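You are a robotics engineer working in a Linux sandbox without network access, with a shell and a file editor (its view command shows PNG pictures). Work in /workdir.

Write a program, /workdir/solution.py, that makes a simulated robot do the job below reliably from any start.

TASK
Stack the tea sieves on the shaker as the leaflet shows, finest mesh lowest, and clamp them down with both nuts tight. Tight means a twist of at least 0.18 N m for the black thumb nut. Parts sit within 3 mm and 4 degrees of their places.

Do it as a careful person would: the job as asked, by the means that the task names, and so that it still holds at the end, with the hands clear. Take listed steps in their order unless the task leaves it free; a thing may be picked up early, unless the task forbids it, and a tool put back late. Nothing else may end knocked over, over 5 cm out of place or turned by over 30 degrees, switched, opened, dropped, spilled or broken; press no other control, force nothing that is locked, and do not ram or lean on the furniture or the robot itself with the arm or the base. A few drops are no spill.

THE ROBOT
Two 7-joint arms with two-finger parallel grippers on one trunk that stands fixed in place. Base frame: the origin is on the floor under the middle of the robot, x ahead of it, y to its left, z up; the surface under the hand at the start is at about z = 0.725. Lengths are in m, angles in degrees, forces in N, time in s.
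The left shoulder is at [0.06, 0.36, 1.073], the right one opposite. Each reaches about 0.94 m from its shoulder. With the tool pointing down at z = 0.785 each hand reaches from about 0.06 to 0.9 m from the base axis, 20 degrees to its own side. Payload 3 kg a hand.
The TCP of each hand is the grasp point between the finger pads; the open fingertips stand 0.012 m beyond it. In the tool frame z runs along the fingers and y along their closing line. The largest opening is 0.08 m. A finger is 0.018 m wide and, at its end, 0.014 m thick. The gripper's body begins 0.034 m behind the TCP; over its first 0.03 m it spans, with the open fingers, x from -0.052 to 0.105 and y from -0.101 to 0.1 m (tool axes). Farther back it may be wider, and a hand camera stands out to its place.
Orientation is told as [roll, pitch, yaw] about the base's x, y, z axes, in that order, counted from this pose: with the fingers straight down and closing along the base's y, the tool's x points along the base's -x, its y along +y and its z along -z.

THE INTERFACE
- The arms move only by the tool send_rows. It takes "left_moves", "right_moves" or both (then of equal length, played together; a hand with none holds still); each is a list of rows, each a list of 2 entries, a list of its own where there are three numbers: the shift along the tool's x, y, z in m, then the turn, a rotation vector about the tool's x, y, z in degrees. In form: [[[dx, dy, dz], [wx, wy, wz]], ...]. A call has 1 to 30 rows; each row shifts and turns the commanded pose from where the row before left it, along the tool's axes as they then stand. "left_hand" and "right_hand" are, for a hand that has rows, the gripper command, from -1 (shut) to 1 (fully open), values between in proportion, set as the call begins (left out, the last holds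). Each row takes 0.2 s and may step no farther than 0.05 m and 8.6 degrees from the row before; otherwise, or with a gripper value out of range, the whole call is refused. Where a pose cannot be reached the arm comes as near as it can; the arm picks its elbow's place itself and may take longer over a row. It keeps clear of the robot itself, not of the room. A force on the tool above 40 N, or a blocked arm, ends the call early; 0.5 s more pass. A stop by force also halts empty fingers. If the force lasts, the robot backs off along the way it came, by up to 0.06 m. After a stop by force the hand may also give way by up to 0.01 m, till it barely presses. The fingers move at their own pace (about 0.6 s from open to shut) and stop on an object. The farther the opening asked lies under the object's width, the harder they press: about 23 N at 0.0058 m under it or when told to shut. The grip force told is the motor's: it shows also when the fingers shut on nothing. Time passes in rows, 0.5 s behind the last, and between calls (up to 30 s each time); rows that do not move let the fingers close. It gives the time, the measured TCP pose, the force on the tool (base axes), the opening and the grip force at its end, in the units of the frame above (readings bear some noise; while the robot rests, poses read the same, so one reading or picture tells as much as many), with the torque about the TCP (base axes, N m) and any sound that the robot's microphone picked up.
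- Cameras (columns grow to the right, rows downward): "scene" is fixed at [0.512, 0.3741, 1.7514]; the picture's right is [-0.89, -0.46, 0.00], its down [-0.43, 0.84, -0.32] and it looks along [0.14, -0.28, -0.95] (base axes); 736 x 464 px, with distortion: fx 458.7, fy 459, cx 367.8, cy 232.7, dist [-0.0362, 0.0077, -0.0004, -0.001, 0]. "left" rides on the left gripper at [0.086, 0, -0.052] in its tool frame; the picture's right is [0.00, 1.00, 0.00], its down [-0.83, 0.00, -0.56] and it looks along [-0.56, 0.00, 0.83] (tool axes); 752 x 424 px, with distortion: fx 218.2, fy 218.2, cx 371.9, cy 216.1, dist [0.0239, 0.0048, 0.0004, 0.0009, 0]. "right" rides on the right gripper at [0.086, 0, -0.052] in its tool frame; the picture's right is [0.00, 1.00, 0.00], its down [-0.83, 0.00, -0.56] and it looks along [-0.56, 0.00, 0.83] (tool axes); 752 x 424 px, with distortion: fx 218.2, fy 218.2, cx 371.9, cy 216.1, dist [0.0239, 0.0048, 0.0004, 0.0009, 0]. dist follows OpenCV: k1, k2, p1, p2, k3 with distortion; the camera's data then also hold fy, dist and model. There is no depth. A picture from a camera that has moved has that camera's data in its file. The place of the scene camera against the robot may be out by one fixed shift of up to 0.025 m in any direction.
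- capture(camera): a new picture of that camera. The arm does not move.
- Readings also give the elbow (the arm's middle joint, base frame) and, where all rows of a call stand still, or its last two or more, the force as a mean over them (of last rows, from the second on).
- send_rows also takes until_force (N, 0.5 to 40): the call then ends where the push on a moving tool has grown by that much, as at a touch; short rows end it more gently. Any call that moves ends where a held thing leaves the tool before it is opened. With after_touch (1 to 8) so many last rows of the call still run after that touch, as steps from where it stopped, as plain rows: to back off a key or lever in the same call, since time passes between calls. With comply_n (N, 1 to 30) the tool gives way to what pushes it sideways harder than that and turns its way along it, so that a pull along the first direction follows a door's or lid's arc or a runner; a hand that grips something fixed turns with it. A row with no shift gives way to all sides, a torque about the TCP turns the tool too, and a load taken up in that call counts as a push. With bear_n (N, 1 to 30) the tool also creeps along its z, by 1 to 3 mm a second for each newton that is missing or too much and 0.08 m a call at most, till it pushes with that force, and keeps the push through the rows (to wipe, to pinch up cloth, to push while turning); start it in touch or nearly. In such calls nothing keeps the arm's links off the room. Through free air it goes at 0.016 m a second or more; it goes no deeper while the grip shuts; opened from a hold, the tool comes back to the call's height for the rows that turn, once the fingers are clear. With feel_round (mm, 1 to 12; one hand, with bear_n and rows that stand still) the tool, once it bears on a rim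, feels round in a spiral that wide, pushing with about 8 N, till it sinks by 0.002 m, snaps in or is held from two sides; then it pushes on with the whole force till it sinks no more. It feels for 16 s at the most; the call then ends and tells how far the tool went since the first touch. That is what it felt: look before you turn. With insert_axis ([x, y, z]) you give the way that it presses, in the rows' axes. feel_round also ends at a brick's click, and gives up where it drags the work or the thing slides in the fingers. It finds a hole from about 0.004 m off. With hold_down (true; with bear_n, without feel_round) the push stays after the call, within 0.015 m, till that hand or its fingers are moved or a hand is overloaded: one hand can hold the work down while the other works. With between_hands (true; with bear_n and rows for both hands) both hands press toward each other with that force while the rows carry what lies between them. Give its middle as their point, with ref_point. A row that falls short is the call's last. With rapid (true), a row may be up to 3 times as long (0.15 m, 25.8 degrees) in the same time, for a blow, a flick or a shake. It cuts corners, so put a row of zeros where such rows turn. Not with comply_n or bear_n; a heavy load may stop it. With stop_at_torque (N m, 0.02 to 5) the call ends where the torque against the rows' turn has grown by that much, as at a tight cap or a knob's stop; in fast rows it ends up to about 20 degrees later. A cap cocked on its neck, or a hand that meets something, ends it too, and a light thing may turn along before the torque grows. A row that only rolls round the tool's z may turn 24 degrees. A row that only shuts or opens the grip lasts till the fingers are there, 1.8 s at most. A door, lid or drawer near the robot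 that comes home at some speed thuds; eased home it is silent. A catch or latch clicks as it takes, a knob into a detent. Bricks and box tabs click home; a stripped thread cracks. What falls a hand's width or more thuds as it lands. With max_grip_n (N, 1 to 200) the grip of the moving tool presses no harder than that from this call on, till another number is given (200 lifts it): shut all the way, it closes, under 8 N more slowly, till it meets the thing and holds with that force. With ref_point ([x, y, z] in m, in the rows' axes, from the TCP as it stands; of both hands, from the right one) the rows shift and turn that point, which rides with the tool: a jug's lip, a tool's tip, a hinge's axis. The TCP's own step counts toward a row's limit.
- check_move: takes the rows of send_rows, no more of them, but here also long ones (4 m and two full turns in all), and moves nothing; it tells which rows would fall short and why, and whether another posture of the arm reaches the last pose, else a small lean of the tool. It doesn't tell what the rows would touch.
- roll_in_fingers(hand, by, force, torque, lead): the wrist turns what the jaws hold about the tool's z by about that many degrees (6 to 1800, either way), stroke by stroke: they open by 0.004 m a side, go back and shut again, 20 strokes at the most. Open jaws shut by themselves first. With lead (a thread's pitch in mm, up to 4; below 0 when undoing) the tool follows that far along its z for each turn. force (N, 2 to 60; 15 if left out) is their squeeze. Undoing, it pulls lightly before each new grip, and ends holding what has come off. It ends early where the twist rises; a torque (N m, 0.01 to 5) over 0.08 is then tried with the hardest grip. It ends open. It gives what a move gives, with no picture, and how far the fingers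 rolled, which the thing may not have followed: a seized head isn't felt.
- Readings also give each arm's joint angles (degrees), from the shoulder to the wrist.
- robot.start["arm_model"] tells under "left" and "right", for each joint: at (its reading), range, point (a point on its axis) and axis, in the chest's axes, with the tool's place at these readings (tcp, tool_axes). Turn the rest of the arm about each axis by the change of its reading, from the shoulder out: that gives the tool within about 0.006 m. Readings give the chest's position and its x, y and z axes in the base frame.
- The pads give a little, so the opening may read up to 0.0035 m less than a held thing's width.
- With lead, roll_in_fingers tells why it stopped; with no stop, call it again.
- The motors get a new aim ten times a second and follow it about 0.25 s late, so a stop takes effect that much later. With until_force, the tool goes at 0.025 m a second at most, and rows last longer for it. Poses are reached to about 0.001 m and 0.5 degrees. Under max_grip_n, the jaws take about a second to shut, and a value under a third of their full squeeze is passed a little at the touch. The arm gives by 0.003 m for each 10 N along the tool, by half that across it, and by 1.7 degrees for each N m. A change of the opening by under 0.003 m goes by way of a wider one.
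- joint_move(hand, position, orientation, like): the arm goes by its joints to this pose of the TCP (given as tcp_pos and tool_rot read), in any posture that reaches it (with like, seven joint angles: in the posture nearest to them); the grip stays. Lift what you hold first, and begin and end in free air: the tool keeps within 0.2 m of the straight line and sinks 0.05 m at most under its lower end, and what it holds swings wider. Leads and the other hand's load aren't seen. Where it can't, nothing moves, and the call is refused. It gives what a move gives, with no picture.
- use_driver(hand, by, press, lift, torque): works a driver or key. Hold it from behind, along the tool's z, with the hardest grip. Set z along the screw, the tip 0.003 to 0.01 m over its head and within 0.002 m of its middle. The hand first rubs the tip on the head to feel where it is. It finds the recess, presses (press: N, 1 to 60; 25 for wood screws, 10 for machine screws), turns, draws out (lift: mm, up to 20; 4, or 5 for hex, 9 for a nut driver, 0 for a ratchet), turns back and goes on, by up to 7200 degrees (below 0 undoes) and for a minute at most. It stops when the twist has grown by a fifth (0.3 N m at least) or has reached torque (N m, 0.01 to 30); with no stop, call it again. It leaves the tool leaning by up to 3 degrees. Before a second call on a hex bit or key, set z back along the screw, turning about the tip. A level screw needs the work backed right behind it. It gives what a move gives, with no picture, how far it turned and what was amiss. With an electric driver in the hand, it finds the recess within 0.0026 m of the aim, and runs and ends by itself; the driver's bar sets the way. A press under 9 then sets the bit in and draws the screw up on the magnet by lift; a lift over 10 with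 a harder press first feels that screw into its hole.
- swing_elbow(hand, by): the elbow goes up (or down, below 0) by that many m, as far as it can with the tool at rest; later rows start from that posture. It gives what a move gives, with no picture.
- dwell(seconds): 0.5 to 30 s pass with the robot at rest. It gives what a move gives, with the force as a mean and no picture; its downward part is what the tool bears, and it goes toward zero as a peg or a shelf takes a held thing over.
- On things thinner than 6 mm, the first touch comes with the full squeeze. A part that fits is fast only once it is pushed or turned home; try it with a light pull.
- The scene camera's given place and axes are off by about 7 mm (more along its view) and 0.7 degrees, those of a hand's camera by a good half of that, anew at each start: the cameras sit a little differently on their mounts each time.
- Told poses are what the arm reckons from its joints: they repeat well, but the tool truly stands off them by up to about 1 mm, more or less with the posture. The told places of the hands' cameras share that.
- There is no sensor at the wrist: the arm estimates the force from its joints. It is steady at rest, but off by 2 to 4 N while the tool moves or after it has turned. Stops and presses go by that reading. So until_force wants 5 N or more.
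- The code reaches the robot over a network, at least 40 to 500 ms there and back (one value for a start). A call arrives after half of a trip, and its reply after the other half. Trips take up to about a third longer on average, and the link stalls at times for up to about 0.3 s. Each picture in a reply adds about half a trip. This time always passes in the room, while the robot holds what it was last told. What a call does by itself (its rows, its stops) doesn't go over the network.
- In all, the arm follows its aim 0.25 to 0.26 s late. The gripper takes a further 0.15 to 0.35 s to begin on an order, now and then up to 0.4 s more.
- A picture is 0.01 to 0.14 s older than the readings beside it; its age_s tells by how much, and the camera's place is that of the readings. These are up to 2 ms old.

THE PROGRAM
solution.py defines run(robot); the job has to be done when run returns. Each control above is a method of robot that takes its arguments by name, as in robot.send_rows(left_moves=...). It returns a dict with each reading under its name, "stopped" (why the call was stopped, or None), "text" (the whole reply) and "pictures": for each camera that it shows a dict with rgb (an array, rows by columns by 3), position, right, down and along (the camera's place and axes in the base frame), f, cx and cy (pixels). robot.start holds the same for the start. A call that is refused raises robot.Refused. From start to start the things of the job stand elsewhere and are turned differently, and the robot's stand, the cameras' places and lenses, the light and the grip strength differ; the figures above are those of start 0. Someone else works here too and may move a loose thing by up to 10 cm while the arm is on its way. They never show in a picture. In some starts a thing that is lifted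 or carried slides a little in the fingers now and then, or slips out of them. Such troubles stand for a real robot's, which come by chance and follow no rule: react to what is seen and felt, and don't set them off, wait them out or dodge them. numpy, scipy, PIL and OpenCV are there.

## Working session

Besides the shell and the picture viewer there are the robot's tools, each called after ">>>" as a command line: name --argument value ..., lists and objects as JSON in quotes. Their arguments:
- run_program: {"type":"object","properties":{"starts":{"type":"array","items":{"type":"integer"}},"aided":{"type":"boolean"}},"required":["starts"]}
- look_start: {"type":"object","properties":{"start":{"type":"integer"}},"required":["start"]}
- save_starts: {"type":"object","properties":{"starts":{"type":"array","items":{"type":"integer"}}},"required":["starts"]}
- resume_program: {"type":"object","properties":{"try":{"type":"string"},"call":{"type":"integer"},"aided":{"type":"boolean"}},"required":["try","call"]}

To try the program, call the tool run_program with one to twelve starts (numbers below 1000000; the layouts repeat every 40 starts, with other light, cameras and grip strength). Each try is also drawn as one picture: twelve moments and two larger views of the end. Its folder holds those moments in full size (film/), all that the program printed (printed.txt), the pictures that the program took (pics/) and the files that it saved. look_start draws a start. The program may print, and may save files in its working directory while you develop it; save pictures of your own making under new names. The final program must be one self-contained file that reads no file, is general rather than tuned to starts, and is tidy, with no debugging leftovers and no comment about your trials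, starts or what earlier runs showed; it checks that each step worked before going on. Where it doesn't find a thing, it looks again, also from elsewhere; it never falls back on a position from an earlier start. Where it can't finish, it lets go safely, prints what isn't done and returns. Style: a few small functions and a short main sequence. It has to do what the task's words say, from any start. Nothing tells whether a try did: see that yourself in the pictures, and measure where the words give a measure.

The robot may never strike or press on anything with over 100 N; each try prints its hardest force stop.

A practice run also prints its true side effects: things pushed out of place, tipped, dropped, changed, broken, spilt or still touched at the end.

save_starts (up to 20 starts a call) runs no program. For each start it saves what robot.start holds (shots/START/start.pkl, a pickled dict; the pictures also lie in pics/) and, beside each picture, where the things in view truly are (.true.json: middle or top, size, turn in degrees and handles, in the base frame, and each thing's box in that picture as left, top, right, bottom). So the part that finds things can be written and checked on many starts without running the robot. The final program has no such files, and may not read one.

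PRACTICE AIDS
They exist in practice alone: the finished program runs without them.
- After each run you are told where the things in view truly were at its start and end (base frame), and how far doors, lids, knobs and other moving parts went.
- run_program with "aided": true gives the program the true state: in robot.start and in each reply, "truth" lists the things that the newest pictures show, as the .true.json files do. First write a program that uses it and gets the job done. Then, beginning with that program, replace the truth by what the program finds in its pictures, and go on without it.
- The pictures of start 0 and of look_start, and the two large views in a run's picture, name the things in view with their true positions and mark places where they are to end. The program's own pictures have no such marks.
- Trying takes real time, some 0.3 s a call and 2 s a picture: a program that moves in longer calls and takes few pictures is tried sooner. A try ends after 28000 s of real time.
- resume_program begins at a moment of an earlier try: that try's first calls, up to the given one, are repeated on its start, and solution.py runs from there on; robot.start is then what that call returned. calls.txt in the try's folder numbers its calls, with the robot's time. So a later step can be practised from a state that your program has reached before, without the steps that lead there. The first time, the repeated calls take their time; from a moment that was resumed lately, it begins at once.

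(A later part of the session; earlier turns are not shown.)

>>> run_program --starts '[0,2,3,4,5,7,13,22]' --aided true

```text
start 0: the program ran to its end; ended at 901 s after 551 calls; force stops 0; side effects: none; picture: runs/021_start0/film.png
truly, at the start (base frame, m): sieve pan middle [0.687, -0.216, 0.752], turned 82.0 degrees; blue sieve middle [0.849, -0.267, 0.752], turned 4.0 degrees; green sieve middle [0.856, 0.322, 0.752], turned 149.0 degrees; yellow sieve middle [0.694, 0.242, 0.752], turned 78.0 degrees; red sieve middle [0.824, -0.129, 0.752], turned -177.0 degrees; sieve lid middle [0.61, -0.064, 0.747], turned 85.0 degrees; clamp bar middle [0.636, 0.088, 0.738], turned -47.0 degrees; black thumb nut middle [0.62, 0.461, 0.733], turned -18.0 degrees; black thumb nut middle [0.586, 0.287, 0.734], turned 27.0 degrees; sieve set board middle [0.75, 0.04, 0.729], turned -90.0 degrees; shaker base middle [0.8, 0.04, 0.854], turned -90.0 degrees; folded teal t-shirt middle [0.774, -0.519, 0.754], turned -89.0 degrees; folded teal t-shirt middle [0.791, -0.514, 0.734], turned -91.0 degrees
truly, at the end (base frame, m): sieve pan middle [0.801, 0.04, 0.788], turned 113.0 degrees; blue sieve middle [0.801, 0.04, 0.818], turned -15.0 degrees; green sieve middle [0.802, 0.04, 0.848], turned 159.0 degrees; yellow sieve middle [0.803, 0.04, 0.878], turned 59.0 degrees; red sieve middle [0.803, 0.039, 0.908], turned -167.0 degrees; sieve lid middle [0.803, 0.04, 0.933], turned 105.0 degrees; clamp bar middle [0.802, 0.04, 0.953], turned -90.0 degrees; black thumb nut middle [0.801, 0.116, 0.966], turned -6.0 degrees; black thumb nut middle [0.801, -0.036, 0.965], turned -18.0 degrees
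516 r719] spot right nut v57 ['turn_nut', 'pick'] 0.60 err [ 1.1 -0.5  0.4] tilt 2.0/0 moved [ 0.2 -1.4  0.3] cpu 0.2
[346 t524 r729] spot right nut v58 ['pick', 'check_load'] 0.55 err [-0.3 -1.1  1. ] tilt 1.9/0 moved [-0.6 -1.7  0.9] cpu 0.2
[346 t524 r729] pick right nut r c1.0 t15/15 goal [ 0.801 -0.036  0.964] opening 0.0302 cpu 0.5
[350 t529 r737] spot right nut v59 ['put', 'check_load'] 0.67 err [ 0.9 -0.3  0.8] tilt 0.8/2 moved [ 1.6  0.8 -0.4] cpu 0.0
[350 t529 r737] track_shaker 0.73 [0.8014 0.04  ] 0.04 cpu 0.1
[353 t533 r745] lower True off [-0.0135 -0.301   1.9409] F [0.4 1.  0.6] cpu 0.0
[357 t536 r749] spot right nut v60 ['turn_nut', 'put'] 0.71 err [ 1.5 -0.4  0.5] tilt 1.5/0 moved [-0.1 -0.2 -1.3] cpu 0.0
[357 t536 r749] track_shaker 0.77 [0.8011 0.0398] -0.00 cpu 0.0
[357 t536 r749] stroke_plan right nut right lean 20 sweep 130 cpu 0.0
[363 t545 r759] spot right nut v62 ['turn_nut', 'axis_of'] 0.60 err [ 0.7 -0.7  1.2] tilt 1.9/0 moved [-0.6 -0.6  1.3] cpu 0.4
[363 t545 r759] axis_of off [-0.2727 -0.4251] z 0.9653 turned 0 cpu 0.4
[447 t733 r1112] == tighten right nut
[447 t733 r1112] stroke_plan right nut right lean 20 sweep 130 cpu 0.0
[453 t741 r1136] spot right nut v64 ['turn_nut', 'axis_of'] 0.54 err [ 0.5 -0.8  0.3] tilt 2.4/0 moved [ 0.1 -0.6  1. ] cpu 0.4
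[453 t741 r1136] axis_of off [ 0.5625 -0.5254] z 0.9584 turned 1900 cpu 0.5
[482 t792 r1420] slips False [311, 311, 315, 312, 304, 302, 302, 302, 302, 302] cpu 0.0
[497 t811 r1514] slips True [304, 302, 308, 313, 313, 306, 302, 307, 313, 313] cpu 0.0
[499 t813 r1522] == tighten left nut
[499 t813 r1522] stroke_plan left nut left lean 0 sweep 280 cpu 0.0
[506 t830 r1570] spot left nut v66 ['turn_nut', 'axis_of'] 0.56 err [-0.   0.6 -0.2] tilt 3.4/0 moved [-0.5  0.9  0.5] cpu 0.5
[506 t830 r1570] axis_of off [0.0994 0.8116] z 0.9579 turned 1900 cpu 0.6
[525 t859 r1782] slips True [302, 302, 302, 303, 312, 315, 309, 302, 307, 313] cpu 0.1
[527 t862 r1801] == tighten right nut
[527 t862 r1801] stroke_plan right nut right lean 20 sweep 130 cpu 0.0
[529 t868 r1820]   elbow right [-0.008 -0.195 -0.04 ] -> [-0.013 -0.058 -0.003] [ 0.34 -0.45  1.22]
[535 t879 r1856] spot right nut v68 ['turn_nut', 'axis_of'] 0.57 err [ 0.7 -1.2  0.9] tilt 1.8/0 moved [ 0.4 -0.9  0.8] cpu 0.4
[535 t879 r1856] axis_of off [ 0.7046 -0.9377] z 0.9570 turned 2550 cpu 0.5
[548 t894 r1987] slips True [312, 304, 304, 312, 315, 309, 302, 307, 313, 313] cpu 0.0
Done: the sieves are stacked and both nuts are tight.

start 2: the program ran to its end; ended at 767 s after 451 calls; force stops 0; side effects: none; picture: runs/021_start2/film.png
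truly, at the start (base frame, m): sieve pan middle [0.625, -0.27, 0.752], turned -90.0 degrees; blue sieve middle [0.77, -0.27, 0.752], turned -90.0 degrees; green sieve middle [0.755, 0.414, 0.751], turned -4.0 degrees; yellow sieve middle [0.582, 0.366, 0.752], turned -7.0 degrees; red sieve middle [0.77, -0.14, 0.752], turned -90.0 degrees; sieve lid middle [0.625, -0.135, 0.747], turned -90.0 degrees; clamp bar middle [0.576, 0.106, 0.738], turned -54.0 degrees; black thumb nut middle [0.787, 0.175, 0.741], turned 153.0 degrees; black thumb nut middle [0.627, 0.252, 0.741], turned 129.0 degrees; sieve set board middle [0.7, 0.04, 0.729], turned -90.0 degrees; shaker base middle [0.75, 0.04, 0.854], turned -90.0 degrees
truly, at the end (base frame, m): sieve pan middle [0.751, 0.041, 0.788], turned -59.0 degrees; blue sieve middle [0.75, 0.041, 0.818], turned -60.0 degrees; green sieve middle [0.751, 0.04, 0.848], turned -45.0 degrees; yellow sieve middle [0.751, 0.041, 0.878], turned -38.0 degrees; red sieve middle [0.75, 0.041, 0.908], turned -80.0 degrees; sieve lid middle [0.75, 0.041, 0.933], turned -71.0 degrees; clamp bar middle [0.75, 0.041, 0.953], turned -91.0 degrees; black thumb nut middle [0.75, -0.036, 0.965], turned -84.0 degrees; black thumb nut middle [0.75, 0.117, 0.966], turned -155.0 degrees
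 ] tilt 0.4/1 moved [ 0.4 -0.2  0.2] cpu 0.0
[298 t482 r655] track_shaker 0.00 [0.7499 0.0394] 0.15 cpu 0.0
[303 t493 r683]   STOP send_rows stopped in row 3 (left hand): it sank and bears again, or is held from two sides; the commanded pose is now th
[303 t493 r683]   TXT the left tool went since the first touch: [-0.0003, 0.0004, -0.0004]
[303 t493 r683] lower True off [-0.8986  0.7162  0.6823] F [-0.2 -2.1  0. ] cpu 0.0
[307 t497 r689] spot right nut v50 ['turn_nut', 'put'] 0.71 err [-0.9  0.2  1.3] tilt 1.1/0 moved [-0.4  0.3  0.7] cpu 0.0
[307 t497 r689] track_shaker 0.00 [0.7499 0.0394] 0.15 cpu 0.0
[307 t497 r689] stroke_plan right nut right lean 0 sweep 280 cpu 0.0
[309 t504 r693]   elbow right [-0.012 -0.05  -0.002] -> [-0.012 -0.05  -0.002] [ 0.34 -0.45  1.22]
[316 t518 r705] spot right nut v52 ['turn_nut', 'axis_of'] 0.61 err [-0.1  1.2  0.2] tilt 1.3/0 moved [-0.2  1.9  0.3] cpu 0.4
[316 t518 r705] axis_of off [-0.1397  1.7035] z 0.9643 turned 0 cpu 0.4
[354 t604 r861] == tighten right nut
[354 t604 r861] stroke_plan right nut right lean 0 sweep 280 cpu 0.0
[360 t614 r871] spot right nut v54 ['turn_nut', 'axis_of'] 0.58 err [ 0.3  0.2 -0.7] tilt 4.2/0 moved [-0.1  2.2 -0. ] cpu 0.4
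[360 t614 r871] axis_of off [0.3023 1.5335] z 0.9574 turned 1900 cpu 0.4
[380 t646 r942] slips False [302, 302, 302, 302, 302, 302, 306, 314, 316, 312] cpu 0.0
[394 t665 r989] slips True [314, 308, 301, 310, 314, 314, 305, 302, 311, 315] cpu 0.0
[396 t668 r994] == tighten left nut
[396 t668 r994] stroke_plan left nut left lean 0 sweep 270 cpu 0.0
[398 t674 r998]   elbow left [-0.018  0.102 -0.011] -> [-0.016  0.072 -0.005] [0.34 0.45 1.22]
[404 t687 r1012] spot left nut v56 ['turn_nut', 'axis_of'] 0.62 err [-0.7 -0.   0.4] tilt 0.6/0 moved [-0.4  0.5  1.1] cpu 0.1
[404 t687 r1012] axis_of off [-0.4485  0.5379] z 0.9585 turned 1900 cpu 0.1
[424 t718 r1119] slips True [314, 316, 311, 302, 309, 315, 315, 309, 302, 311] cpu 0.0
[426 t721 r1130] == tighten right nut
[426 t721 r1130] stroke_plan right nut right lean 0 sweep 280 cpu 0.0
[428 t727 r1143]   elbow right [-0.014 -0.176 -0.032] -> [-0.015 -0.067 -0.005] [ 0.34 -0.45  1.22]
[434 t740 r1178] spot right nut v58 ['turn_nut', 'axis_of'] 0.55 err [-0.4  0.  -0.1] tilt 2.8/0 moved [-0.2  1.8 -0.2] cpu 0.4
[434 t740 r1178] axis_of off [-0.6304  1.5251] z 0.9560 turned 2740 cpu 0.5
[448 t759 r1304] slips True [314, 305, 304, 312, 314, 311, 301, 307, 314, 314] cpu 0.0
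Done: the sieves are stacked and both nuts are tight.

start 3: the program ran to its end; ended at 937 s after 498 calls; force stops 0; side effects: none; picture: runs/021_start3/film.png
truly, at the start (base frame, m): sieve pan middle [0.491, -0.214, 0.752], turned -11.0 degrees; blue sieve middle [0.67, -0.22, 0.752], turned -90.0 degrees; green sieve middle [0.668, 0.475, 0.75], turned 88.0 degrees; yellow sieve middle [0.49, 0.421, 0.752], turned -32.0 degrees; red sieve middle [0.67, -0.09, 0.752], turned -90.0 degrees; sieve lid middle [0.496, -0.08, 0.747], turned 0.0 degrees; clamp bar middle [0.515, 0.09, 0.738], turned -90.0 degrees; black thumb nut middle [0.439, 0.101, 0.736], turned -61.0 degrees; black thumb nut middle [0.46, 0.253, 0.741], turned -91.0 degrees; shaker base middle [0.65, 0.09, 0.854], turned -90.0 degrees; sieve set board middle [0.6, 0.09, 0.729], turned -90.0 degrees
truly, at the end (base frame, m): sieve pan middle [0.65, 0.091, 0.788], turned 40.0 degrees; blue sieve middle [0.65, 0.09, 0.818], turned -66.0 degrees; green sieve middle [0.65, 0.09, 0.848], turned 38.0 degrees; yellow sieve middle [0.651, 0.09, 0.878], turned -91.0 degrees; red sieve middle [0.651, 0.09, 0.908], turned -79.0 degrees; sieve lid middle [0.651, 0.09, 0.933], turned 20.0 degrees; clamp bar middle [0.651, 0.09, 0.953], turned -90.0 degrees; black thumb nut middle [0.65, 0.014, 0.965], turned 95.0 degrees; black thumb nut middle [0.65, 0.166, 0.966], turned -37.0 degrees
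[ 0.5  0.8 -0.5] tilt 0.6/0 moved [ 0.7 -0.3 -0.3] cpu 0.0
[348 t627 r795] pick right nut l c0.2 t1/0 goal [0.65  0.015 0.964] opening 0.0311 cpu 0.3
[352 t634 r803] spot right nut v62 ['put', 'check_load'] 0.69 err [ 0.3  0.3 -0.9] tilt 0.6/1 moved [ 0.1 -0.2 -1.1] cpu 0.0
[352 t634 r803] track_shaker 0.62 [0.6499 0.0917] 0.12 cpu 0.0
[354 t637 r807] lower True off [ 0.6618 -0.3224  0.0205] F [ 1.7  0.  -0.8] cpu 0.0
[358 t642 r813] spot right nut v63 ['turn_nut', 'put'] 0.72 err [0.1 1.8 0.2] tilt 1.6/0 moved [-0.8  0.6  0.3] cpu 0.0
[358 t642 r813] track_shaker 0.00 [0.6499 0.0917] 0.12 cpu 0.0
[358 t642 r813] stroke_plan right nut right lean 0 sweep 280 cpu 0.0
[360 t648 r816]   elbow right [-0.013 -0.055 -0.004] -> [-0.013 -0.056 -0.003] [ 0.34 -0.45  1.22]
[367 t664 r828] spot right nut v65 ['turn_nut', 'axis_of'] 0.62 err [0.7 0.1 0.6] tilt 2.3/0 moved [ 0.3 -1.6  0.7] cpu 0.1
[367 t664 r828] axis_of off [ 0.7736 -1.6599] z 0.9647 turned 0 cpu 0.1
[405 t760 r1016] == tighten right nut
[405 t760 r1016] stroke_plan right nut right lean 0 sweep 280 cpu 0.0
[411 t771 r1026] spot right nut v67 ['turn_nut', 'axis_of'] 0.54 err [ 1.1 -0.1 -0.3] tilt 4.2/0 moved [ 0.5 -1.4  0.4] cpu 0.4
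[411 t771 r1026] axis_of off [ 1.1905 -1.9079] z 0.9578 turned 1900 cpu 0.4
[429 t804 r1162] slips False [300, 300, 300, 300, 300, 300, 300, 311, 314, 311] cpu 0.1
[443 t826 r1308] slips True [314, 314, 307, 303, 311, 314, 314, 307, 303, 311] cpu 0.0
[445 t830 r1322] == tighten left nut
[445 t830 r1322] stroke_plan left nut left lean 0 sweep 280 cpu 0.0
[447 t836 r1333]   elbow left [-0.018  0.092 -0.009] -> [-0.014  0.065 -0.005] [0.34 0.45 1.22]
[453 t850 r1365] spot left nut v69 ['turn_nut', 'axis_of'] 0.56 err [ 0.3  1.1 -0.5] tilt 1.1/0 moved [ 0.5 -0.5  0.2] cpu 0.4
[453 t850 r1365] axis_of off [ 0.5859 -0.6864] z 0.9576 turned 1900 cpu 0.5
[472 t885 r1590] slips True [314, 307, 303, 311, 314, 314, 303, 303, 311, 314] cpu 0.1
[474 t888 r1604] == tighten right nut
[474 t888 r1604] stroke_plan right nut right lean 0 sweep 280 cpu 0.1
[476 t895 r1621]   elbow right [-0.014 -0.175 -0.031] -> [-0.015 -0.068 -0.004] [ 0.34 -0.45  1.22]
[482 t908 r1659] spot right nut v71 ['turn_nut', 'axis_of'] 0.58 err [ 0.8 -0.1  0.2] tilt 3.8/0 moved [ 0.4 -1.4  0.1] cpu 0.5
[482 t908 r1659] axis_of off [ 0.9222 -1.9315] z 0.9563 turned 2740 cpu 0.6
[495 t929 r1818] slips True [311, 314, 307, 300, 307, 314, 311, 303, 300, 311] cpu 0.1
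Done: the sieves are stacked and both nuts are tight.

start 4: the program ran to its end; ended at 878 s after 459 calls; force stops 0; side effects: none; picture: runs/021_start4/film.png
truly, at the start (base frame, m): sieve pan middle [0.625, -0.37, 0.752], turned -90.0 degrees; blue sieve middle [0.77, -0.37, 0.752], turned -90.0 degrees; green sieve middle [0.862, 0.245, 0.75], turned 3.0 degrees; yellow sieve middle [0.614, 0.321, 0.75], turned 71.0 degrees; red sieve middle [0.77, -0.24, 0.752], turned -90.0 degrees; sieve lid middle [0.625, -0.235, 0.747], turned -90.0 degrees; clamp bar middle [0.526, -0.24, 0.73], turned -89.0 degrees; black thumb nut middle [0.821, 0.126, 0.741], turned -38.0 degrees; black thumb nut middle [0.705, 0.082, 0.741], turned 148.0 degrees; shaker base middle [0.75, -0.06, 0.854], turned -90.0 degrees; sieve set board middle [0.7, -0.06, 0.729], turned -90.0 degrees
truly, at the end (base frame, m): sieve pan middle [0.751, -0.06, 0.788], turned -61.0 degrees; blue sieve middle [0.751, -0.061, 0.818], turned -62.0 degrees; green sieve middle [0.752, -0.061, 0.848], turned -29.0 degrees; yellow sieve middle [0.752, -0.061, 0.878], turned 20.0 degrees; red sieve middle [0.752, -0.062, 0.908], turned -81.0 degrees; sieve lid middle [0.751, -0.061, 0.933], turned -81.0 degrees; clamp bar middle [0.751, -0.061, 0.953], turned -91.0 degrees; black thumb nut middle [0.751, 0.016, 0.966], turned 9.0 degrees; black thumb nut middle [0.75, -0.136, 0.965], turned -104.0 degrees
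[-0.4 -0.4  0.4] cpu 0.2
[309 t577 r780] spot right nut v52 ['pick', 'check_load'] 0.63 err [ 0.3 -1.1  0. ] tilt 0.9/0 moved [-0.5 -1.   0.2] cpu 0.0
[309 t577 r780] pick right nut r c1.5 t9/10 goal [ 0.752 -0.137  0.964] opening 0.0314 cpu 0.3
[313 t584 r790] spot right nut v53 ['put', 'check_load'] 0.65 err [ 0.6 -0.7  0.6] tilt 0.4/1 moved [-0.5  0.2  0.1] cpu 0.0
[313 t584 r790] track_shaker 0.65 [ 0.7505 -0.0616] -0.05 cpu 0.0
[316 t589 r797] lower True off [0.1427 0.8413 0.8064] F [-3.2 -2.7  1. ] cpu 0.0
[320 t594 r803] spot right nut v54 ['turn_nut', 'put'] 0.72 err [ 0.6 -1.5  0.5] tilt 1.3/0 moved [-0.1 -0.7 -0.2] cpu 0.0
[320 t594 r803] track_shaker 0.75 [ 0.7505 -0.0618] -0.07 cpu 0.0
[320 t594 r803] stroke_plan right nut right lean 0 sweep 280 cpu 0.0
[321 t596 r804]   elbow right [ 0.019 -0.046 -0.008] -> [ 0.01  -0.024 -0.002] [ 0.75 -0.14  1.02]
[327 t607 r814] spot right nut v56 ['turn_nut', 'axis_of'] 0.71 err [ 0.2 -0.7  1. ] tilt 0.3/0 moved [-0.2  1.   1.1] cpu 0.1
[327 t607 r814] axis_of off [-0.1462  1.0714] z 0.9651 turned 0 cpu 0.1
[365 t701 r987] == tighten right nut
[365 t701 r987] stroke_plan right nut right lean 0 sweep 280 cpu 0.0
[371 t712 r998] spot right nut v58 ['turn_nut', 'axis_of'] 0.60 err [ 0.3 -0.9  0.1] tilt 0.4/0 moved [-0.   0.8  0.8] cpu 0.4
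[371 t712 r998] axis_of off [-0.1099  0.84  ] z 0.9582 turned 1900 cpu 0.4
[390 t748 r1092] slips False [306, 302, 300, 300, 300, 300, 300, 308, 314, 315] cpu 0.0
[405 t771 r1224] slips True [314, 312, 304, 302, 312, 314, 312, 300, 306, 312] cpu 0.0
[407 t774 r1238] == tighten left nut
[407 t774 r1238] stroke_plan left nut left lean 0 sweep 280 cpu 0.0
[414 t792 r1286] spot left nut v60 ['turn_nut', 'axis_of'] 0.63 err [ 0.6 -0.9  0.3] tilt 1.7/0 moved [0.9 0.9 1. ] cpu 0.1
[414 t792 r1286] axis_of off [1.1416 0.7811] z 0.9584 turned 1900 cpu 0.1
[433 t826 r1503] slips True [310, 315, 314, 308, 302, 312, 315, 312, 304, 304] cpu 0.1
[435 t830 r1519] == tighten right nut
[435 t830 r1519] stroke_plan right nut right lean 0 sweep 280 cpu 0.0
[437 t836 r1535]   elbow right [-0.02  -0.099 -0.011] -> [-0.016 -0.069 -0.005] [ 0.34 -0.45  1.22]
[443 t849 r1577] spot right nut v62 ['turn_nut', 'axis_of'] 0.61 err [-0.2 -1.   0.8] tilt 1.0/0 moved [-0.5  0.7  0.7] cpu 0.5
[443 t849 r1577] axis_of off [-0.6544  0.7556] z 0.9569 turned 2740 cpu 0.6
[456 t870 r1741] slips True [314, 315, 308, 302, 312, 315, 314, 306, 306, 314] cpu 0.1
Done: the sieves are stacked and both nuts are tight.

start 5: the program ran to its end; ended at 726 s after 458 calls; force stops 0; side effects: none; picture: runs/021_start5/film.png
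truly, at the start (base frame, m): sieve pan middle [0.423, -0.071, 0.752], turned 1.0 degrees; blue sieve middle [0.62, -0.07, 0.752], turned -90.0 degrees; green sieve middle [0.674, 0.613, 0.749], turned -169.0 degrees; yellow sieve middle [0.526, 0.596, 0.752], turned -14.0 degrees; red sieve middle [0.62, 0.06, 0.752], turned -90.0 degrees; sieve lid middle [0.475, 0.065, 0.747], turned -90.0 degrees; clamp bar middle [0.421, 0.258, 0.738], turned 71.0 degrees; black thumb nut middle [0.628, 0.455, 0.741], turned -101.0 degrees; black thumb nut middle [0.707, 0.278, 0.737], turned 102.0 degrees; shaker base middle [0.6, 0.24, 0.854], turned -90.0 degrees; sieve set board middle [0.55, 0.24, 0.729], turned -90.0 degrees; folded teal t-shirt middle [0.574, -0.319, 0.754], turned -89.0 degrees; folded teal t-shirt middle [0.591, -0.314, 0.734], turned -91.0 degrees
truly, at the end (base frame, m): sieve pan middle [0.6, 0.24, 0.788], turned 42.0 degrees; blue sieve middle [0.599, 0.241, 0.818], turned -69.0 degrees; green sieve middle [0.598, 0.24, 0.848], turned 153.0 degrees; yellow sieve middle [0.598, 0.24, 0.878], turned -65.0 degrees; red sieve middle [0.598, 0.24, 0.908], turned -100.0 degrees; sieve lid middle [0.598, 0.241, 0.933], turned -60.0 degrees; clamp bar middle [0.599, 0.24, 0.953], turned 89.0 degrees; black thumb nut middle [0.6, 0.316, 0.966], turned -101.0 degrees; black thumb nut middle [0.599, 0.164, 0.965], turned 147.0 degrees
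cpu 0.1
[256 t366 r506] axis_of off [ 0.2579 -0.0311] z 0.9641 turned 0 cpu 0.1
[295 t451 r659] == run_down right nut
[300 t459 r667] spot right nut v51 ['turn_nut', 'pick'] 0.64 err [-0.8  0.5  0.1] tilt 1.3/0 moved [-0.7  0.1 -0.1] cpu 0.0
[306 t466 r676] spot right nut v52 ['pick', 'check_load'] 0.54 err [-0.8  0.6  0.1] tilt 1.7/1 moved [ 0.3 -0.8  0.1] cpu 0.3
[306 t466 r676] pick right nut l c0.2 t1/0 goal [0.599 0.165 0.964] opening 0.0312 cpu 0.5
[310 t472 r685] spot right nut v53 ['put', 'check_load'] 0.76 err [-0.3  0.1 -0.5] tilt 0.5/1 moved [ 0.4 -0.4  0. ] cpu 0.0
[310 t472 r685] track_shaker 0.68 [0.5988 0.2408] 0.09 cpu 0.1
[313 t477 r691] lower True off [ 0.7288 -0.439   0.3148] F [-0.6 -0.4  2.1] cpu 0.0
[317 t481 r696] spot right nut v54 ['turn_nut', 'put'] 0.71 err [-1.1  0.8  0.2] tilt 1.5/0 moved [-0.9  0.5  0. ] cpu 0.0
[317 t481 r696] track_shaker 0.73 [0.5986 0.2405] 0.16 cpu 0.1
[317 t481 r697] stroke_plan right nut left lean 0 sweep 270 cpu 0.0
[323 t492 r707] spot right nut v56 ['turn_nut', 'axis_of'] 0.65 err [-1.   0.7  0.2] tilt 0.7/0 moved [0.1 0.2 0.3] cpu 0.1
[323 t492 r707] axis_of off [0.2407 0.2333] z 0.9643 turned 0 cpu 0.1
[367 t584 r871] == tighten right nut
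[367 t584 r871] stroke_plan right nut left lean 0 sweep 270 cpu 0.0
[373 t596 r882] spot right nut v58 ['turn_nut', 'axis_of'] 0.58 err [-0.3  0.7 -0.6] tilt 3.6/0 moved [-0.5  0.4  0.2] cpu 0.4
[373 t596 r882] axis_of off [0.1264 0.1813] z 0.9576 turned 1900 cpu 0.4
[393 t627 r955] slips False [310, 302, 300, 300, 300, 299, 300, 300, 300, 300] cpu 0.0
[407 t646 r1007] slips True [310, 302, 300, 309, 312, 308, 300, 304, 311, 311] cpu 0.0
[409 t648 r1011] == tighten left nut
[409 t648 r1011] stroke_plan left nut left lean 0 sweep 280 cpu 0.0
[415 t659 r1023] spot left nut v60 ['turn_nut', 'axis_of'] 0.58 err [-0.   0.8 -0.6] tilt 3.5/0 moved [0.1 0.2 0.1] cpu 0.4
[415 t659 r1023] axis_of off [0.7849 0.3449] z 0.9576 turned 1900 cpu 0.4
[434 t689 r1146] slips True [314, 310, 301, 307, 314, 314, 306, 301, 310, 314] cpu 0.0
[436 t691 r1156] == tighten right nut
[436 t691 r1156] stroke_plan right nut left lean 0 sweep 270 cpu 0.1
[442 t702 r1185] spot right nut v62 ['turn_nut', 'axis_of'] 0.62 err [-1.  -0.1 -0.2] tilt 1.8/0 moved [-1.   0.4 -0.3] cpu 0.4
[442 t702 r1185] axis_of off [-0.6675  0.453 ] z 0.9559 turned 2710 cpu 0.5
[455 t719 r1297] slips True [310, 302, 302, 310, 312, 308, 300, 306, 311, 311] cpu 0.0
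Done: the sieves are stacked and both nuts are tight.

start 7: the program ran to its end; ended at 831 s after 452 calls; force stops 0; side effects: none; picture: runs/021_start7/film.png
truly, at the start (base frame, m): sieve pan middle [0.575, -0.37, 0.752], turned -90.0 degrees; blue sieve middle [0.766, -0.37, 0.752], turned -173.0 degrees; green sieve middle [0.744, 0.149, 0.752], turned 159.0 degrees; yellow sieve middle [0.54, 0.335, 0.749], turned -21.0 degrees; red sieve middle [0.72, -0.24, 0.752], turned -90.0 degrees; sieve lid middle [0.575, -0.235, 0.747], turned -90.0 degrees; clamp bar middle [0.541, 0.003, 0.738], turned -126.0 degrees; black thumb nut middle [0.542, -0.12, 0.741], turned -91.0 degrees; black thumb nut middle [0.599, -0.135, 0.741], turned -76.0 degrees; shaker base middle [0.7, -0.06, 0.854], turned -90.0 degrees; sieve set board middle [0.65, -0.06, 0.729], turned -90.0 degrees; sieve leaflet middle [0.967, -0.024, 0.858], turned -86.0 degrees
truly, at the end (base frame, m): sieve pan middle [0.701, -0.06, 0.788], turned -63.0 degrees; blue sieve middle [0.701, -0.06, 0.818], turned -145.0 degrees; green sieve middle [0.702, -0.061, 0.848], turned 135.0 degrees; yellow sieve middle [0.702, -0.061, 0.878], turned -73.0 degrees; red sieve middle [0.703, -0.061, 0.908], turned -83.0 degrees; sieve lid middle [0.703, -0.062, 0.933], turned -82.0 degrees; clamp bar middle [0.701, -0.061, 0.953], turned -92.0 degrees; black thumb nut middle [0.703, 0.016, 0.966], turned -83.0 degrees; black thumb nut middle [0.698, -0.136, 0.965], turned 3.0 degrees
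[-2.5 -0.8  1.4] tilt 1.4/0 moved [-3.9 -1.2  0.5] cpu 0.2
[296 t531 r770] pick right nut r c0.5 t9/10 goal [ 0.7   -0.136  0.964] opening 0.0300 cpu 0.3
[301 t539 r779] spot right nut v49 ['put', 'check_load'] 0.70 err [-0.5 -1.4  0.5] tilt 0.7/2 moved [ 2.  -0.7 -0.6] cpu 0.0
[301 t539 r779] track_shaker 0.79 [ 0.7006 -0.0606] 0.04 cpu 0.0
[304 t544 r787] lower True off [-0.4682 -0.1153  0.6073] F [1.7 0.5 0.6] cpu 0.0
[308 t548 r793] spot right nut v50 ['turn_nut', 'put'] 0.74 err [ 1.5 -0.7  0.7] tilt 0.9/0 moved [1.3 0.1 0.2] cpu 0.0
[308 t548 r793] track_shaker 0.79 [ 0.7009 -0.0608] -0.05 cpu 0.0
[308 t548 r793] stroke_plan right nut right lean 0 sweep 270 cpu 0.0
[314 t559 r803] spot right nut v52 ['turn_nut', 'axis_of'] 0.68 err [ 0.4 -0.3  1.2] tilt 0.6/0 moved [-0.4  0.5  1.3] cpu 0.1
[314 t559 r803] axis_of off [-0.3694  0.423 ] z 0.9653 turned 0 cpu 0.1
[358 t656 r999] == tighten right nut
[358 t656 r999] stroke_plan right nut right lean 0 sweep 270 cpu 0.0
[359 t658 r1000]   elbow right [ 0.026 -0.065 -0.012] -> [ 0.018 -0.046 -0.006] [ 0.7  -0.14  1.01]
[365 t672 r1013] spot right nut v54 ['turn_nut', 'axis_of'] 0.60 err [-0.8 -0.7  0.1] tilt 1.6/0 moved [-0.4  0.   0.8] cpu 0.4
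[365 t672 r1013] axis_of off [-0.6936  0.1212] z 0.9582 turned 1900 cpu 0.4
[383 t704 r1115] slips False [300, 300, 300, 300, 300, 300, 300, 300, 300, 300] cpu 0.0
[398 t727 r1272] slips True [300, 312, 312, 308, 300, 304, 312, 312, 308, 300] cpu 0.1
[400 t729 r1285] == tighten left nut
[400 t729 r1286] stroke_plan left nut left lean 0 sweep 280 cpu 0.0
[407 t746 r1330] spot left nut v56 ['turn_nut', 'axis_of'] 0.61 err [1.  0.7 0.3] tilt 1.1/0 moved [2.2 0.5 1. ] cpu 0.4
[407 t746 r1330] axis_of off [1.9781 0.5052] z 0.9584 turned 1900 cpu 0.5
[425 t778 r1547] slips True [312, 304, 300, 308, 312, 308, 300, 300, 308, 312] cpu 0.1
[427 t782 r1564] == tighten right nut
[427 t782 r1564] stroke_plan right nut right lean 0 sweep 270 cpu 0.0
[428 t784 r1569]   elbow left [ 0.036  0.062 -0.017] -> [ 0.014  0.026 -0.003] [0.7  0.02 1.01]
[430 t790 r1588]   elbow right [-0.013 -0.181 -0.034] -> [-0.017 -0.087 -0.007] [ 0.34 -0.45  1.22]
[436 t804 r1628] spot right nut v58 ['turn_nut', 'axis_of'] 0.63 err [ 0.1 -0.7  0.5] tilt 1.7/0 moved [-2.5  0.   0.4] cpu 0.1
[436 t804 r1628] axis_of off [-2.8001  0.1264] z 0.9566 turned 2710 cpu 0.2
[449 t824 r1787] slips True [300, 308, 312, 308, 300, 300, 308, 312, 308, 300] cpu 0.1
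Done: the sieves are stacked and both nuts are tight.

start 13: the program ran to its end; ended at 763 s after 444 calls; force stops 0; side effects: none; picture: runs/021_start13/film.png
truly, at the start (base frame, m): sieve pan middle [0.575, -0.32, 0.752], turned -90.0 degrees; blue sieve middle [0.72, -0.32, 0.752], turned -90.0 degrees; green sieve middle [0.757, 0.281, 0.752], turned 15.0 degrees; yellow sieve middle [0.542, 0.283, 0.752], turned -169.0 degrees; red sieve middle [0.72, -0.19, 0.752], turned -90.0 degrees; sieve lid middle [0.575, -0.185, 0.747], turned -90.0 degrees; clamp bar middle [0.563, 0.021, 0.738], turned -111.0 degrees; black thumb nut middle [0.731, 0.176, 0.741], turned 43.0 degrees; black thumb nut middle [0.501, 0.158, 0.741], turned 5.0 degrees; shaker base middle [0.7, -0.01, 0.854], turned -90.0 degrees; sieve set board middle [0.65, -0.01, 0.729], turned -90.0 degrees
truly, at the end (base frame, m): sieve pan middle [0.701, -0.01, 0.788], turned -69.0 degrees; blue sieve middle [0.701, -0.01, 0.818], turned -58.0 degrees; green sieve middle [0.701, -0.01, 0.848], turned -5.0 degrees; yellow sieve middle [0.702, -0.01, 0.878], turned 171.0 degrees; red sieve middle [0.702, -0.011, 0.908], turned -80.0 degrees; sieve lid middle [0.703, -0.012, 0.933], turned -81.0 degrees; clamp bar middle [0.701, -0.011, 0.953], turned -90.0 degrees; black thumb nut middle [0.701, 0.066, 0.966], turned 36.0 degrees; black thumb nut middle [0.7, -0.086, 0.965], turned 77.0 degrees
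 0.2
[309 t510 r705]   elbow right [ 0.052 -0.047 -0.012] -> [ 0.043 -0.038 -0.008] [0.5  0.16 0.78]
[313 t516 r713] spot right nut v53 ['put', 'check_load'] 0.64 err [ 0.2 -0.5  0.5] tilt 0.3/1 moved [0.1 0.1 0.3] cpu 0.0
[313 t516 r713] track_shaker 0.71 [ 0.7012 -0.0091] 0.05 cpu 0.1
[318 t525 r735]   STOP send_rows stopped in row 3 (right hand): it sank and bears again, or is held from two sides; the commanded pose is now t
[318 t525 r735]   TXT the right tool went since the first touch: [-0.0013, -0.0011, -0.0092]
[318 t525 r735] lower True off [-0.5158 -1.201   1.1034] F [-1.6 -0.3  2.2] cpu 0.0
[322 t529 r741] spot right nut v54 ['turn_nut', 'put'] 0.65 err [ 0.5 -0.1  0.8] tilt 1.2/0 moved [-0.3  0.  -0.2] cpu 0.0
[322 t529 r741] track_shaker 0.73 [ 0.701  -0.0094] 0.02 cpu 0.0
[322 t529 r741] stroke_plan right nut right lean 0 sweep 280 cpu 0.0
[328 t540 r751] spot right nut v56 ['turn_nut', 'axis_of'] 0.67 err [ 0.8 -0.2  1.3] tilt 1.5/0 moved [-0.3 -0.6  1.4] cpu 0.1
[328 t540 r751] axis_of off [-0.1947 -0.8716] z 0.9654 turned 0 cpu 0.1
[366 t627 r915] == tighten right nut
[366 t627 r915] stroke_plan right nut right lean 0 sweep 280 cpu 0.0
[372 t637 r925] spot right nut v58 ['turn_nut', 'axis_of'] 0.60 err [ 1.  -0.2  0.3] tilt 1.1/0 moved [-0.1 -0.6  1. ] cpu 0.4
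[372 t637 r925] axis_of off [-0.0647 -0.8077] z 0.9584 turned 1900 cpu 0.4
[390 t666 r999] slips True [300, 300, 310, 315, 312, 305, 300, 300, 300, 300] cpu 0.0
[392 t669 r1003] == tighten left nut
[392 t669 r1003] stroke_plan left nut left lean 0 sweep 280 cpu 0.0
[399 t686 r1018] spot left nut v60 ['turn_nut', 'axis_of'] 0.59 err [0.7 1.1 0.3] tilt 1.1/0 moved [-0.3  0.7  1. ] cpu 0.4
[399 t686 r1018] axis_of off [-0.3426  0.5035] z 0.9584 turned 1900 cpu 0.5
[417 t716 r1114] slips True [300, 305, 312, 315, 310, 302, 307, 315, 312, 307] cpu 0.0
[419 t718 r1130] == tighten right nut
[419 t718 r1130] stroke_plan right nut right lean 0 sweep 280 cpu 0.0
[420 t720 r1133]   elbow left [ 0.039  0.075 -0.02 ] -> [ 0.021  0.042 -0.007] [0.7  0.07 1.01]
[422 t726 r1151]   elbow right [-0.012 -0.183 -0.034] -> [-0.017 -0.09  -0.008] [ 0.34 -0.45  1.22]
[428 t738 r1189] spot right nut v62 ['turn_nut', 'axis_of'] 0.60 err [ 1.1 -0.1  0.9] tilt 0.9/0 moved [ 0.1 -0.5  0.8] cpu 0.4
[428 t738 r1189] axis_of off [ 0.0436 -0.7174] z 0.9570 turned 2460 cpu 0.5
[441 t756 r1322] slips True [305, 310, 312, 307, 300, 307, 312, 312, 305, 300] cpu 0.0
Done: the sieves are stacked and both nuts are tight.

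start 22: the program ran to its end; ended at 412 s after 247 calls; force stops 0; side effects: none; picture: runs/021_start22/film.png
truly, at the start (base frame, m): sieve pan middle [0.525, -0.32, 0.752], turned -90.0 degrees; blue sieve middle [0.67, -0.32, 0.752], turned -90.0 degrees; green sieve middle [0.684, 0.398, 0.748], turned -74.0 degrees; yellow sieve middle [0.547, 0.382, 0.749], turned -94.0 degrees; red sieve middle [0.67, -0.19, 0.752], turned -90.0 degrees; sieve lid middle [0.525, -0.185, 0.747], turned -90.0 degrees; clamp bar middle [0.543, 0.023, 0.738], turned -93.0 degrees; black thumb nut middle [0.435, -0.091, 0.734], turned -85.0 degrees; black thumb nut middle [0.479, 0.127, 0.741], turned -19.0 degrees; shaker base middle [0.65, -0.01, 0.854], turned -90.0 degrees; sieve set board middle [0.6, -0.01, 0.729], turned -90.0 degrees; sieve leaflet middle [0.888, -0.096, 0.858], turned -95.0 degrees
truly, at the end (base frame, m): sieve pan middle [0.65, -0.01, 0.788], turned -41.0 degrees; blue sieve middle [0.65, -0.01, 0.818], turned -60.0 degrees; green sieve middle [0.65, -0.01, 0.848], turned -113.0 degrees; yellow sieve middle [0.65, -0.01, 0.878], turned -143.0 degrees; red sieve middle [0.651, -0.01, 0.908], turned -89.0 degrees; sieve lid middle [0.651, -0.011, 0.933], turned -80.0 degrees; clamp bar middle [0.556, 0.024, 0.738], turned -91.0 degrees; black thumb nut middle [0.477, -0.01, 0.741], turned -54.0 degrees; black thumb nut middle [0.479, 0.127, 0.741], turned -19.0 degrees
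  elbow right [-0.014 -0.063 -0.004] -> [-0.014 -0.064 -0.005] [ 0.34 -0.45  1.22]
[198 t337 r408] spot red sieve v37 ['pick'] 0.68 err [-0.8  1.2 -0.4] tilt 0.2/0 moved [ 0.1  0.3 -1.1] cpu 0.1
[204 t345 r418] spot red sieve v38 ['pick', 'check_load'] 0.70 err [-0.5  1.3 -0.7] tilt 0.7/1 moved [-0.5  0.6 -0.3] cpu 0.1
[204 t345 r418] pick red sieve r c-0.0 t0/0 goal [ 0.65  -0.011  0.888] opening 0.0031 cpu 0.2
[209 t352 r427] spot red sieve v39 ['put', 'check_load'] 0.77 err [-1.2  1.2  0.2] tilt 0.3/0 moved [ 0.  -0.   0.4] cpu 0.1
[209 t352 r428] track_shaker 0.70 [ 0.6492 -0.0089] 0.22 cpu 0.2
[211 t356 r432] lower True off [ 0.8327 -0.5576  0.4241] F [-1.   0.5  1.6] cpu 0.0
[215 t360 r438] spot red sieve v40 ['put'] 0.78 err [-0.7  1.  -0.8] tilt 0.1/0 moved [ 0.1  0.5 -1.2] cpu 0.1
[215 t360 r438] track_shaker 0.70 [ 0.6492 -0.009 ] 0.12 cpu 0.2
[215 t360 r438] == seat lid
[221 t368 r445] spot lid v41 ['pick'] 0.77 err [-1.2  0.9  0.1] tilt 0.1/0 moved [0.  0.6 0.6] cpu 0.1
[227 t376 r454] spot lid v42 ['pick', 'check_load'] 0.62 err [-0.5  1.1 -0.8] tilt 0.5/0 moved [-0.1  0.6  0.4] cpu 0.3
[227 t376 r454] pick lid r c-0.0 t0/0 goal [ 0.649 -0.009  0.918] opening 0.0394 cpu 0.4
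[231 t382 r462] spot lid v43 ['put', 'check_load'] 0.67 err [-0.6  1.1 -0.7] tilt 0.5/0 moved [-0.2 -0.  -0.2] cpu 0.1
[231 t382 r462] track_shaker 0.67 [ 0.6496 -0.0093] -0.05 cpu 0.2
[234 t386 r467] lower True off [ 0.5211 -0.5051 -0.7677] F [ 0.3 -0.2  3.3] cpu 0.0
[238 t390 r472] spot lid v44 ['put'] 0.74 err [-1.4  1.5 -0.3] tilt 0.3/0 moved [-0.5  0.2  0.1] cpu 0.1
[238 t390 r472] track_shaker 0.64 [ 0.6492 -0.0093] -0.08 cpu 0.2
[238 t390 r472] == seat clamp bar
[238 t390 r473] relay_plan clamp bar None cpu 1.0
clamp bar: no hand can take it to its place
[239 t393 r476] relay_plan clamp bar None cpu 1.0
clamp bar: no hand can take it to its place
[240 t395 r479] relay_plan clamp bar None cpu 1.0
clamp bar: no hand can take it to its place
[241 t397 r481] relay_plan clamp bar None cpu 1.0
clamp bar: no hand can take it to its place
[242 t399 r484] relay_plan clamp bar None cpu 1.0
clamp bar: no hand can take it to its place
[243 t402 r486] relay_plan clamp bar None cpu 1.0
clamp bar: no hand can take it to its place
[244 t404 r489] relay_plan clamp bar None cpu 1.0
clamp bar: no hand can take it to its place
[245 t406 r491] relay_plan clamp bar None cpu 1.0
clamp bar: no hand can take it to its place
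Not done (gave up on the clamp bar): clamp bar, left nut, right nut
```

```bash
cd /workdir; awk 'NR%6==0' mon.log | head -30; for s in 0 2 3 4 5 7 13 22; do echo "--- $s"; grep -vE '^\[|^      ' runs/021_start$s/printed.txt | head; grep -E 'STOP|TXT|LOST|relay_plan|lower False' runs/021_start$s/printed.txt | cut -c1-170 | head -20; done
```

```text
08:31:34 1561 2.72 17
08:34:34 1500 0.73 17
08:37:35 1497 0.28 17
08:40:35 1336 0.04 15
08:43:35 1393 0.00 15
08:46:35 1383 0.00 15
08:49:35 1388 0.12 15
08:52:35 1041 0.03 12
08:55:35 1004 0.07 9
08:58:35 989 0.00 9
09:01:35 504 0.03 4
09:04:35 309 0.00 2
09:07:36 346 0.03 1
09:10:36 303 0.00 1
09:13:36 297 0.13 1
09:16:36 296 0.00 1
--- 0
blue sieve: the hand did not get there
right nut: it is not where it was
Done: the sieves are stacked and both nuts are tight.
[47 t80 r99] relay_plan right nut l c0.4 t2/10 goal [0.646 0.161 0.732] cpu 2.1
--- 2
Done: the sieves are stacked and both nuts are tight.
[303 t493 r683]   STOP send_rows stopped in row 3 (left hand): it sank and bears again, or is held from two sides; the commanded pose is now th
[303 t493 r683]   TXT the left tool went since the first touch: [-0.0003, 0.0004, -0.0004]
--- 3
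right nut: it slipped out of the fingers
Done: the sieves are stacked and both nuts are tight.
[48 t98 r108] relay_plan right nut l c1.0 t32/0 goal [0.516 0.251 0.732] cpu 2.8
[74 t142 r155] relay_plan clamp bar l c1.4 t1/0 goal [0.596 0.291 0.732] cpu 1.4
[326 t589 r761]   STOP send_rows stopped in row 9 (left hand): the held thing left the tool; the commanded pose is now the measured one
[326 t589 r761]   TXT heard: thud
--- 4
Done: the sieves are stacked and both nuts are tight.
[54 t117 r123] relay_plan clamp bar r c2.4 t1/0 goal [ 0.577 -0.06   0.732] cpu 1.2
[248 t440 r564]   STOP send_rows stopped in row 3 (left hand): it sank and bears again, or is held from two sides; the commanded pose is now th
[248 t440 r564]   TXT the left tool went since the first touch: [-0.0005, 0.0013, -0.0094]
--- 5
Done: the sieves are stacked and both nuts are tight.
[48 t87 r103] relay_plan right nut l c2.5 t15/25 goal [0.465 0.241 0.732] cpu 2.9
[223 t323 r456]   STOP send_rows stopped in row 3 (left hand): it sank and bears again, or is held from two sides; the commanded pose is now th
[223 t323 r456]   TXT the left tool went since the first touch: [0.0008, -0.0005, -0.0001]
--- 7
Done: the sieves are stacked and both nuts are tight.
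[208 t357 r493]   TXT the right tool went since the first touch: [-0.0003, 0.0, -0.0006]
--- 13
blue sieve: it is not where it was
Done: the sieves are stacked and both nuts are tight.
[249 t385 r504]   STOP send_rows stopped in row 3 (left hand): it sank and bears again, or is held from two sides; the commanded pose is now th
[249 t385 r504]   TXT the left tool went since the first touch: [-0.0009, 0.0018, -0.0093]
[318 t525 r735]   STOP send_rows stopped in row 3 (right hand): it sank and bears again, or is held from two sides; the commanded pose is now t
[318 t525 r735]   TXT the right tool went since the first touch: [-0.0013, -0.0011, -0.0092]
--- 22
clamp bar: the fingers met something on the way down
clamp bar: the fingers did not close on it
clamp bar: no hand can take it to its place
clamp bar: no hand can take it to its place
clamp bar: no hand can take it to its place
clamp bar: no hand can take it to its place
clamp bar: no hand can take it to its place
clamp bar: no hand can take it to its place
clamp bar: no hand can take it to its place
clamp bar: no hand can take it to its place
[51 t90 r105] relay_plan right nut l c0.3 t10/0 goal [ 0.476 -0.01   0.732] cpu 2.8
[79 t134 r153] relay_plan clamp bar r c2.2 t10/0 goal [0.536 0.15  0.732] cpu 1.4
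[92 t165 r179] relay_plan clamp bar r c3.6 t23/20 goal [0.536 0.15  0.732] cpu 1.3
[106 t196 r212] relay_plan clamp bar None cpu 1.1
[238 t390 r473] relay_plan clamp bar None cpu 1.0
[239 t393 r476] relay_plan clamp bar None cpu 1.0
[240 t395 r479] relay_plan clamp bar None cpu 1.0
[241 t397 r481] relay_plan clamp bar None cpu 1.0
[242 t399 r484] relay_plan clamp bar None cpu 1.0
[243 t402 r486] relay_plan clamp bar None cpu 1.0
[244 t404 r489] relay_plan clamp bar None cpu 1.0
[245 t406 r491] relay_plan clamp bar None cpu 1.0
```

```bash
cd /workdir; head -50 runs/021_start22/printed.txt | cut -c1-170
```

```text
[18 t27 r29]   elbow left [ 0.03   0.055 -0.014] -> [ 0.028  0.049 -0.011] [0.71 0.04 1.06]
[22 t31 r35]   elbow left [ 0.028  0.053 -0.011] -> [ 0.018  0.034 -0.005] [0.71 0.04 1.02]
[26 t36 r42] calibrate 0.76 n5 [ 0.6499 -0.0102] [-0.0013 -0.0002  0.0095] [-0.1936 -0.1628 -0.47  ] cpu 1.0
[28 t44 r48]   elbow right [-0.019 -0.124 -0.016] -> [-0.01  -0.036 -0.002] [ 0.34 -0.45  1.22]
[32 t51 r55]   elbow right [ 0.042 -0.052 -0.011] -> [ 0.032 -0.041 -0.007] [0.6  0.04 1.02]
[36 t56 r60]   elbow right [ 0.036 -0.053 -0.008] -> [ 0.023 -0.033 -0.004] [ 0.6  -0.01  0.92]
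[39 t63 r64]   elbow right [ 0.032 -0.06  -0.014] -> [ 0.022 -0.043 -0.007] [ 0.7  -0.06  1.06]
[43 t67 r68]   elbow right [ 0.024 -0.046 -0.008] -> [ 0.011 -0.023 -0.002] [ 0.7  -0.06  1.02]
[46 t70 r74] calibrate 0.79 n5 [ 0.6483 -0.0088] [-0.0002 -0.0063 -0.004 ] [ 0.157   0.0307 -0.34  ] cpu 1.0
[46 t70 r88] find_parts 
      pan [ 0.525 -0.318  0.73 ] err [-0.9  1.2 -2.6] tilt 2.7/0
      blue sieve [ 0.672 -0.32   0.73 ] err [ 2.2 -0.6 -2. ] tilt 1.8/0
      green sieve [0.68  0.396 0.729] err [-3.2  0.2  0.4] tilt 6.4/5
      yellow sieve [0.544 0.379 0.729] err [-2.9 -0.5 -0.3] tilt 8.2/7
      red sieve [ 0.669 -0.189  0.733] err [-1.   1.   0.7] tilt 0.4/0
      lid [ 0.524 -0.185  0.731] err [-1.4  0.3 -0.6] tilt 0.4/0
      clamp bar [0.543 0.023 0.731] err [-0.2  0.1 -1.4] tilt 0.7/0
      left nut [ 0.435 -0.089  0.725] err [-1.3  1.3 -0.1] tilt 9.0/8
      right nut [0.476 0.128 0.732] err [-2.2  0.2 -0.6] tilt 5.8/0 cpu 9.4
[46 t70 r88] == lay_ready right nut
[51 t90 r101] spot right nut v10 ['lay_ready'] 0.60 err [-1.5  0.3  1.4] tilt 10.2/8 moved [ 0.  -0.9  1.5] cpu 0.2
[51 t90 r105] relay_plan right nut l c0.3 t10/0 goal [ 0.476 -0.01   0.732] cpu 2.8
[55 t104 r116] spot right nut v11 ['lay_ready', 'pick'] 0.68 err [0.7 0.1 0.8] tilt 9.4/8 moved [ 2.1 -0.4 -0.6] cpu 0.0
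[61 t111 r124] spot right nut v12 ['pick', 'check_load'] 0.57 err [-0.2 -0.4  0.5] tilt 8.7/8 moved [-0.2 -1.  -0.1] cpu 0.3
[61 t111 r124] pick right nut l c0.3 t10/0 goal [ 0.476 -0.01   0.732] opening 0.0312 cpu 0.4
[62 t113 r126]   elbow left [ 0.078  0.069 -0.021] -> [ 0.041  0.035 -0.006] [ 0.43 -0.09  0.78]
[65 t116 r130] spot right nut v13 ['put', 'check_load'] 0.63 err [-1.1 -0.7  0.9] tilt 0.1/1 moved [-0.9 -0.3 -0.2] cpu 0.0
[65 t116 r130] track_shaker 0.00 [ 0.6483 -0.0088] 0.07 cpu 0.0
[68 t121 r136] lower True off [ 0.0403 -1.1134  0.3543] F [-1.5 -0.7  0.2] cpu 0.0
[72 t124 r141] spot right nut v14 ['lay_ready', 'put'] 0.68 err [ 0.2 -0.7  0.9] tilt 1.6/0 moved [1.4 0.7 0.7] cpu 0.0
[72 t124 r141] track_shaker 0.00 [ 0.6483 -0.0088] 0.07 cpu 0.0
[72 t124 r141] == lay_ready left nut
[73 t126 r142]   elbow left [ 0.037  0.044 -0.006] -> [ 0.013  0.015 -0.001] [ 0.48 -0.01  0.79]
[76 t131 r147] spot left nut v15 ['lay_ready'] 0.62 err [-0.4 -1.4  1.4] tilt 0.5/0 moved [ 2.3 -2.1  2. ] cpu 0.0
[76 t131 r147] == lay_ready clamp bar
[79 t134 r152] spot clamp bar v16 ['lay_ready'] 0.72 err [-0.2 -1.5 -0.1] tilt 0.2/0 moved [-0.1 -1.6  1.3] cpu 0.1
[79 t134 r153] relay_plan clamp bar r c2.2 t10/0 goal [0.536 0.15  0.732] cpu 1.4
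[81 t142 r158]   elbow right [-0.019 -0.102 -0.01 ] -> [-0.017 -0.073 -0.006] [ 0.34 -0.45  1.22]
[84 t148 r164] spot clamp bar v17 ['lay_ready', 'pick'] 0.76 err [-1.2  1.1 -1.2] tilt 1.1/0 moved [-1.   2.6 -1.1] cpu 0.1
clamp bar: the fingers met something on the way down
[89 t159 r173]   elbow left [-0.016  0.167 -0.029] -> [-0.012  0.045 -0.002] [0.34 0.45 1.22]
[92 t165 r178] spot clamp bar v18 ['lay_ready'] 0.73 err [ 0.4 -1.  -0.6] tilt 0.3/0 moved [ 1.6 -2.2  0.7] cpu 0.1
[92 t165 r179] relay_plan clamp bar r c3.6 t23/20 goal [0.536 0.15  0.732] cpu 1.3
[94 t172 r184]   elbow right [-0.015 -0.065 -0.005] -> [-0.014 -0.065 -0.004] [ 0.34 -0.45  1.22]
[97 t178 r189] spot clamp bar v19 ['lay_ready', 'pick'] 0.79 err [-1.   0.9 -1.2] tilt 2.3/0 moved [-1.2  2.  -0.6] cpu 0.1
clamp bar: the fingers did not close on it
[106 t196 r211] spot clamp bar v20 ['lay_ready'] 0.74 err [ 0.1 -1.  -0.7] tilt 0.9/0 moved [14.  -0.9  0.5] cpu 0.1
[106 t196 r212] relay_plan clamp bar None cpu 1.1
[106 t196 r212] == seat pan
[108 t204 r217]   elbow right [-0.014 -0.067 -0.005] -> [-0.013 -0.067 -0.005] [ 0.34 -0.45  1.22]
```

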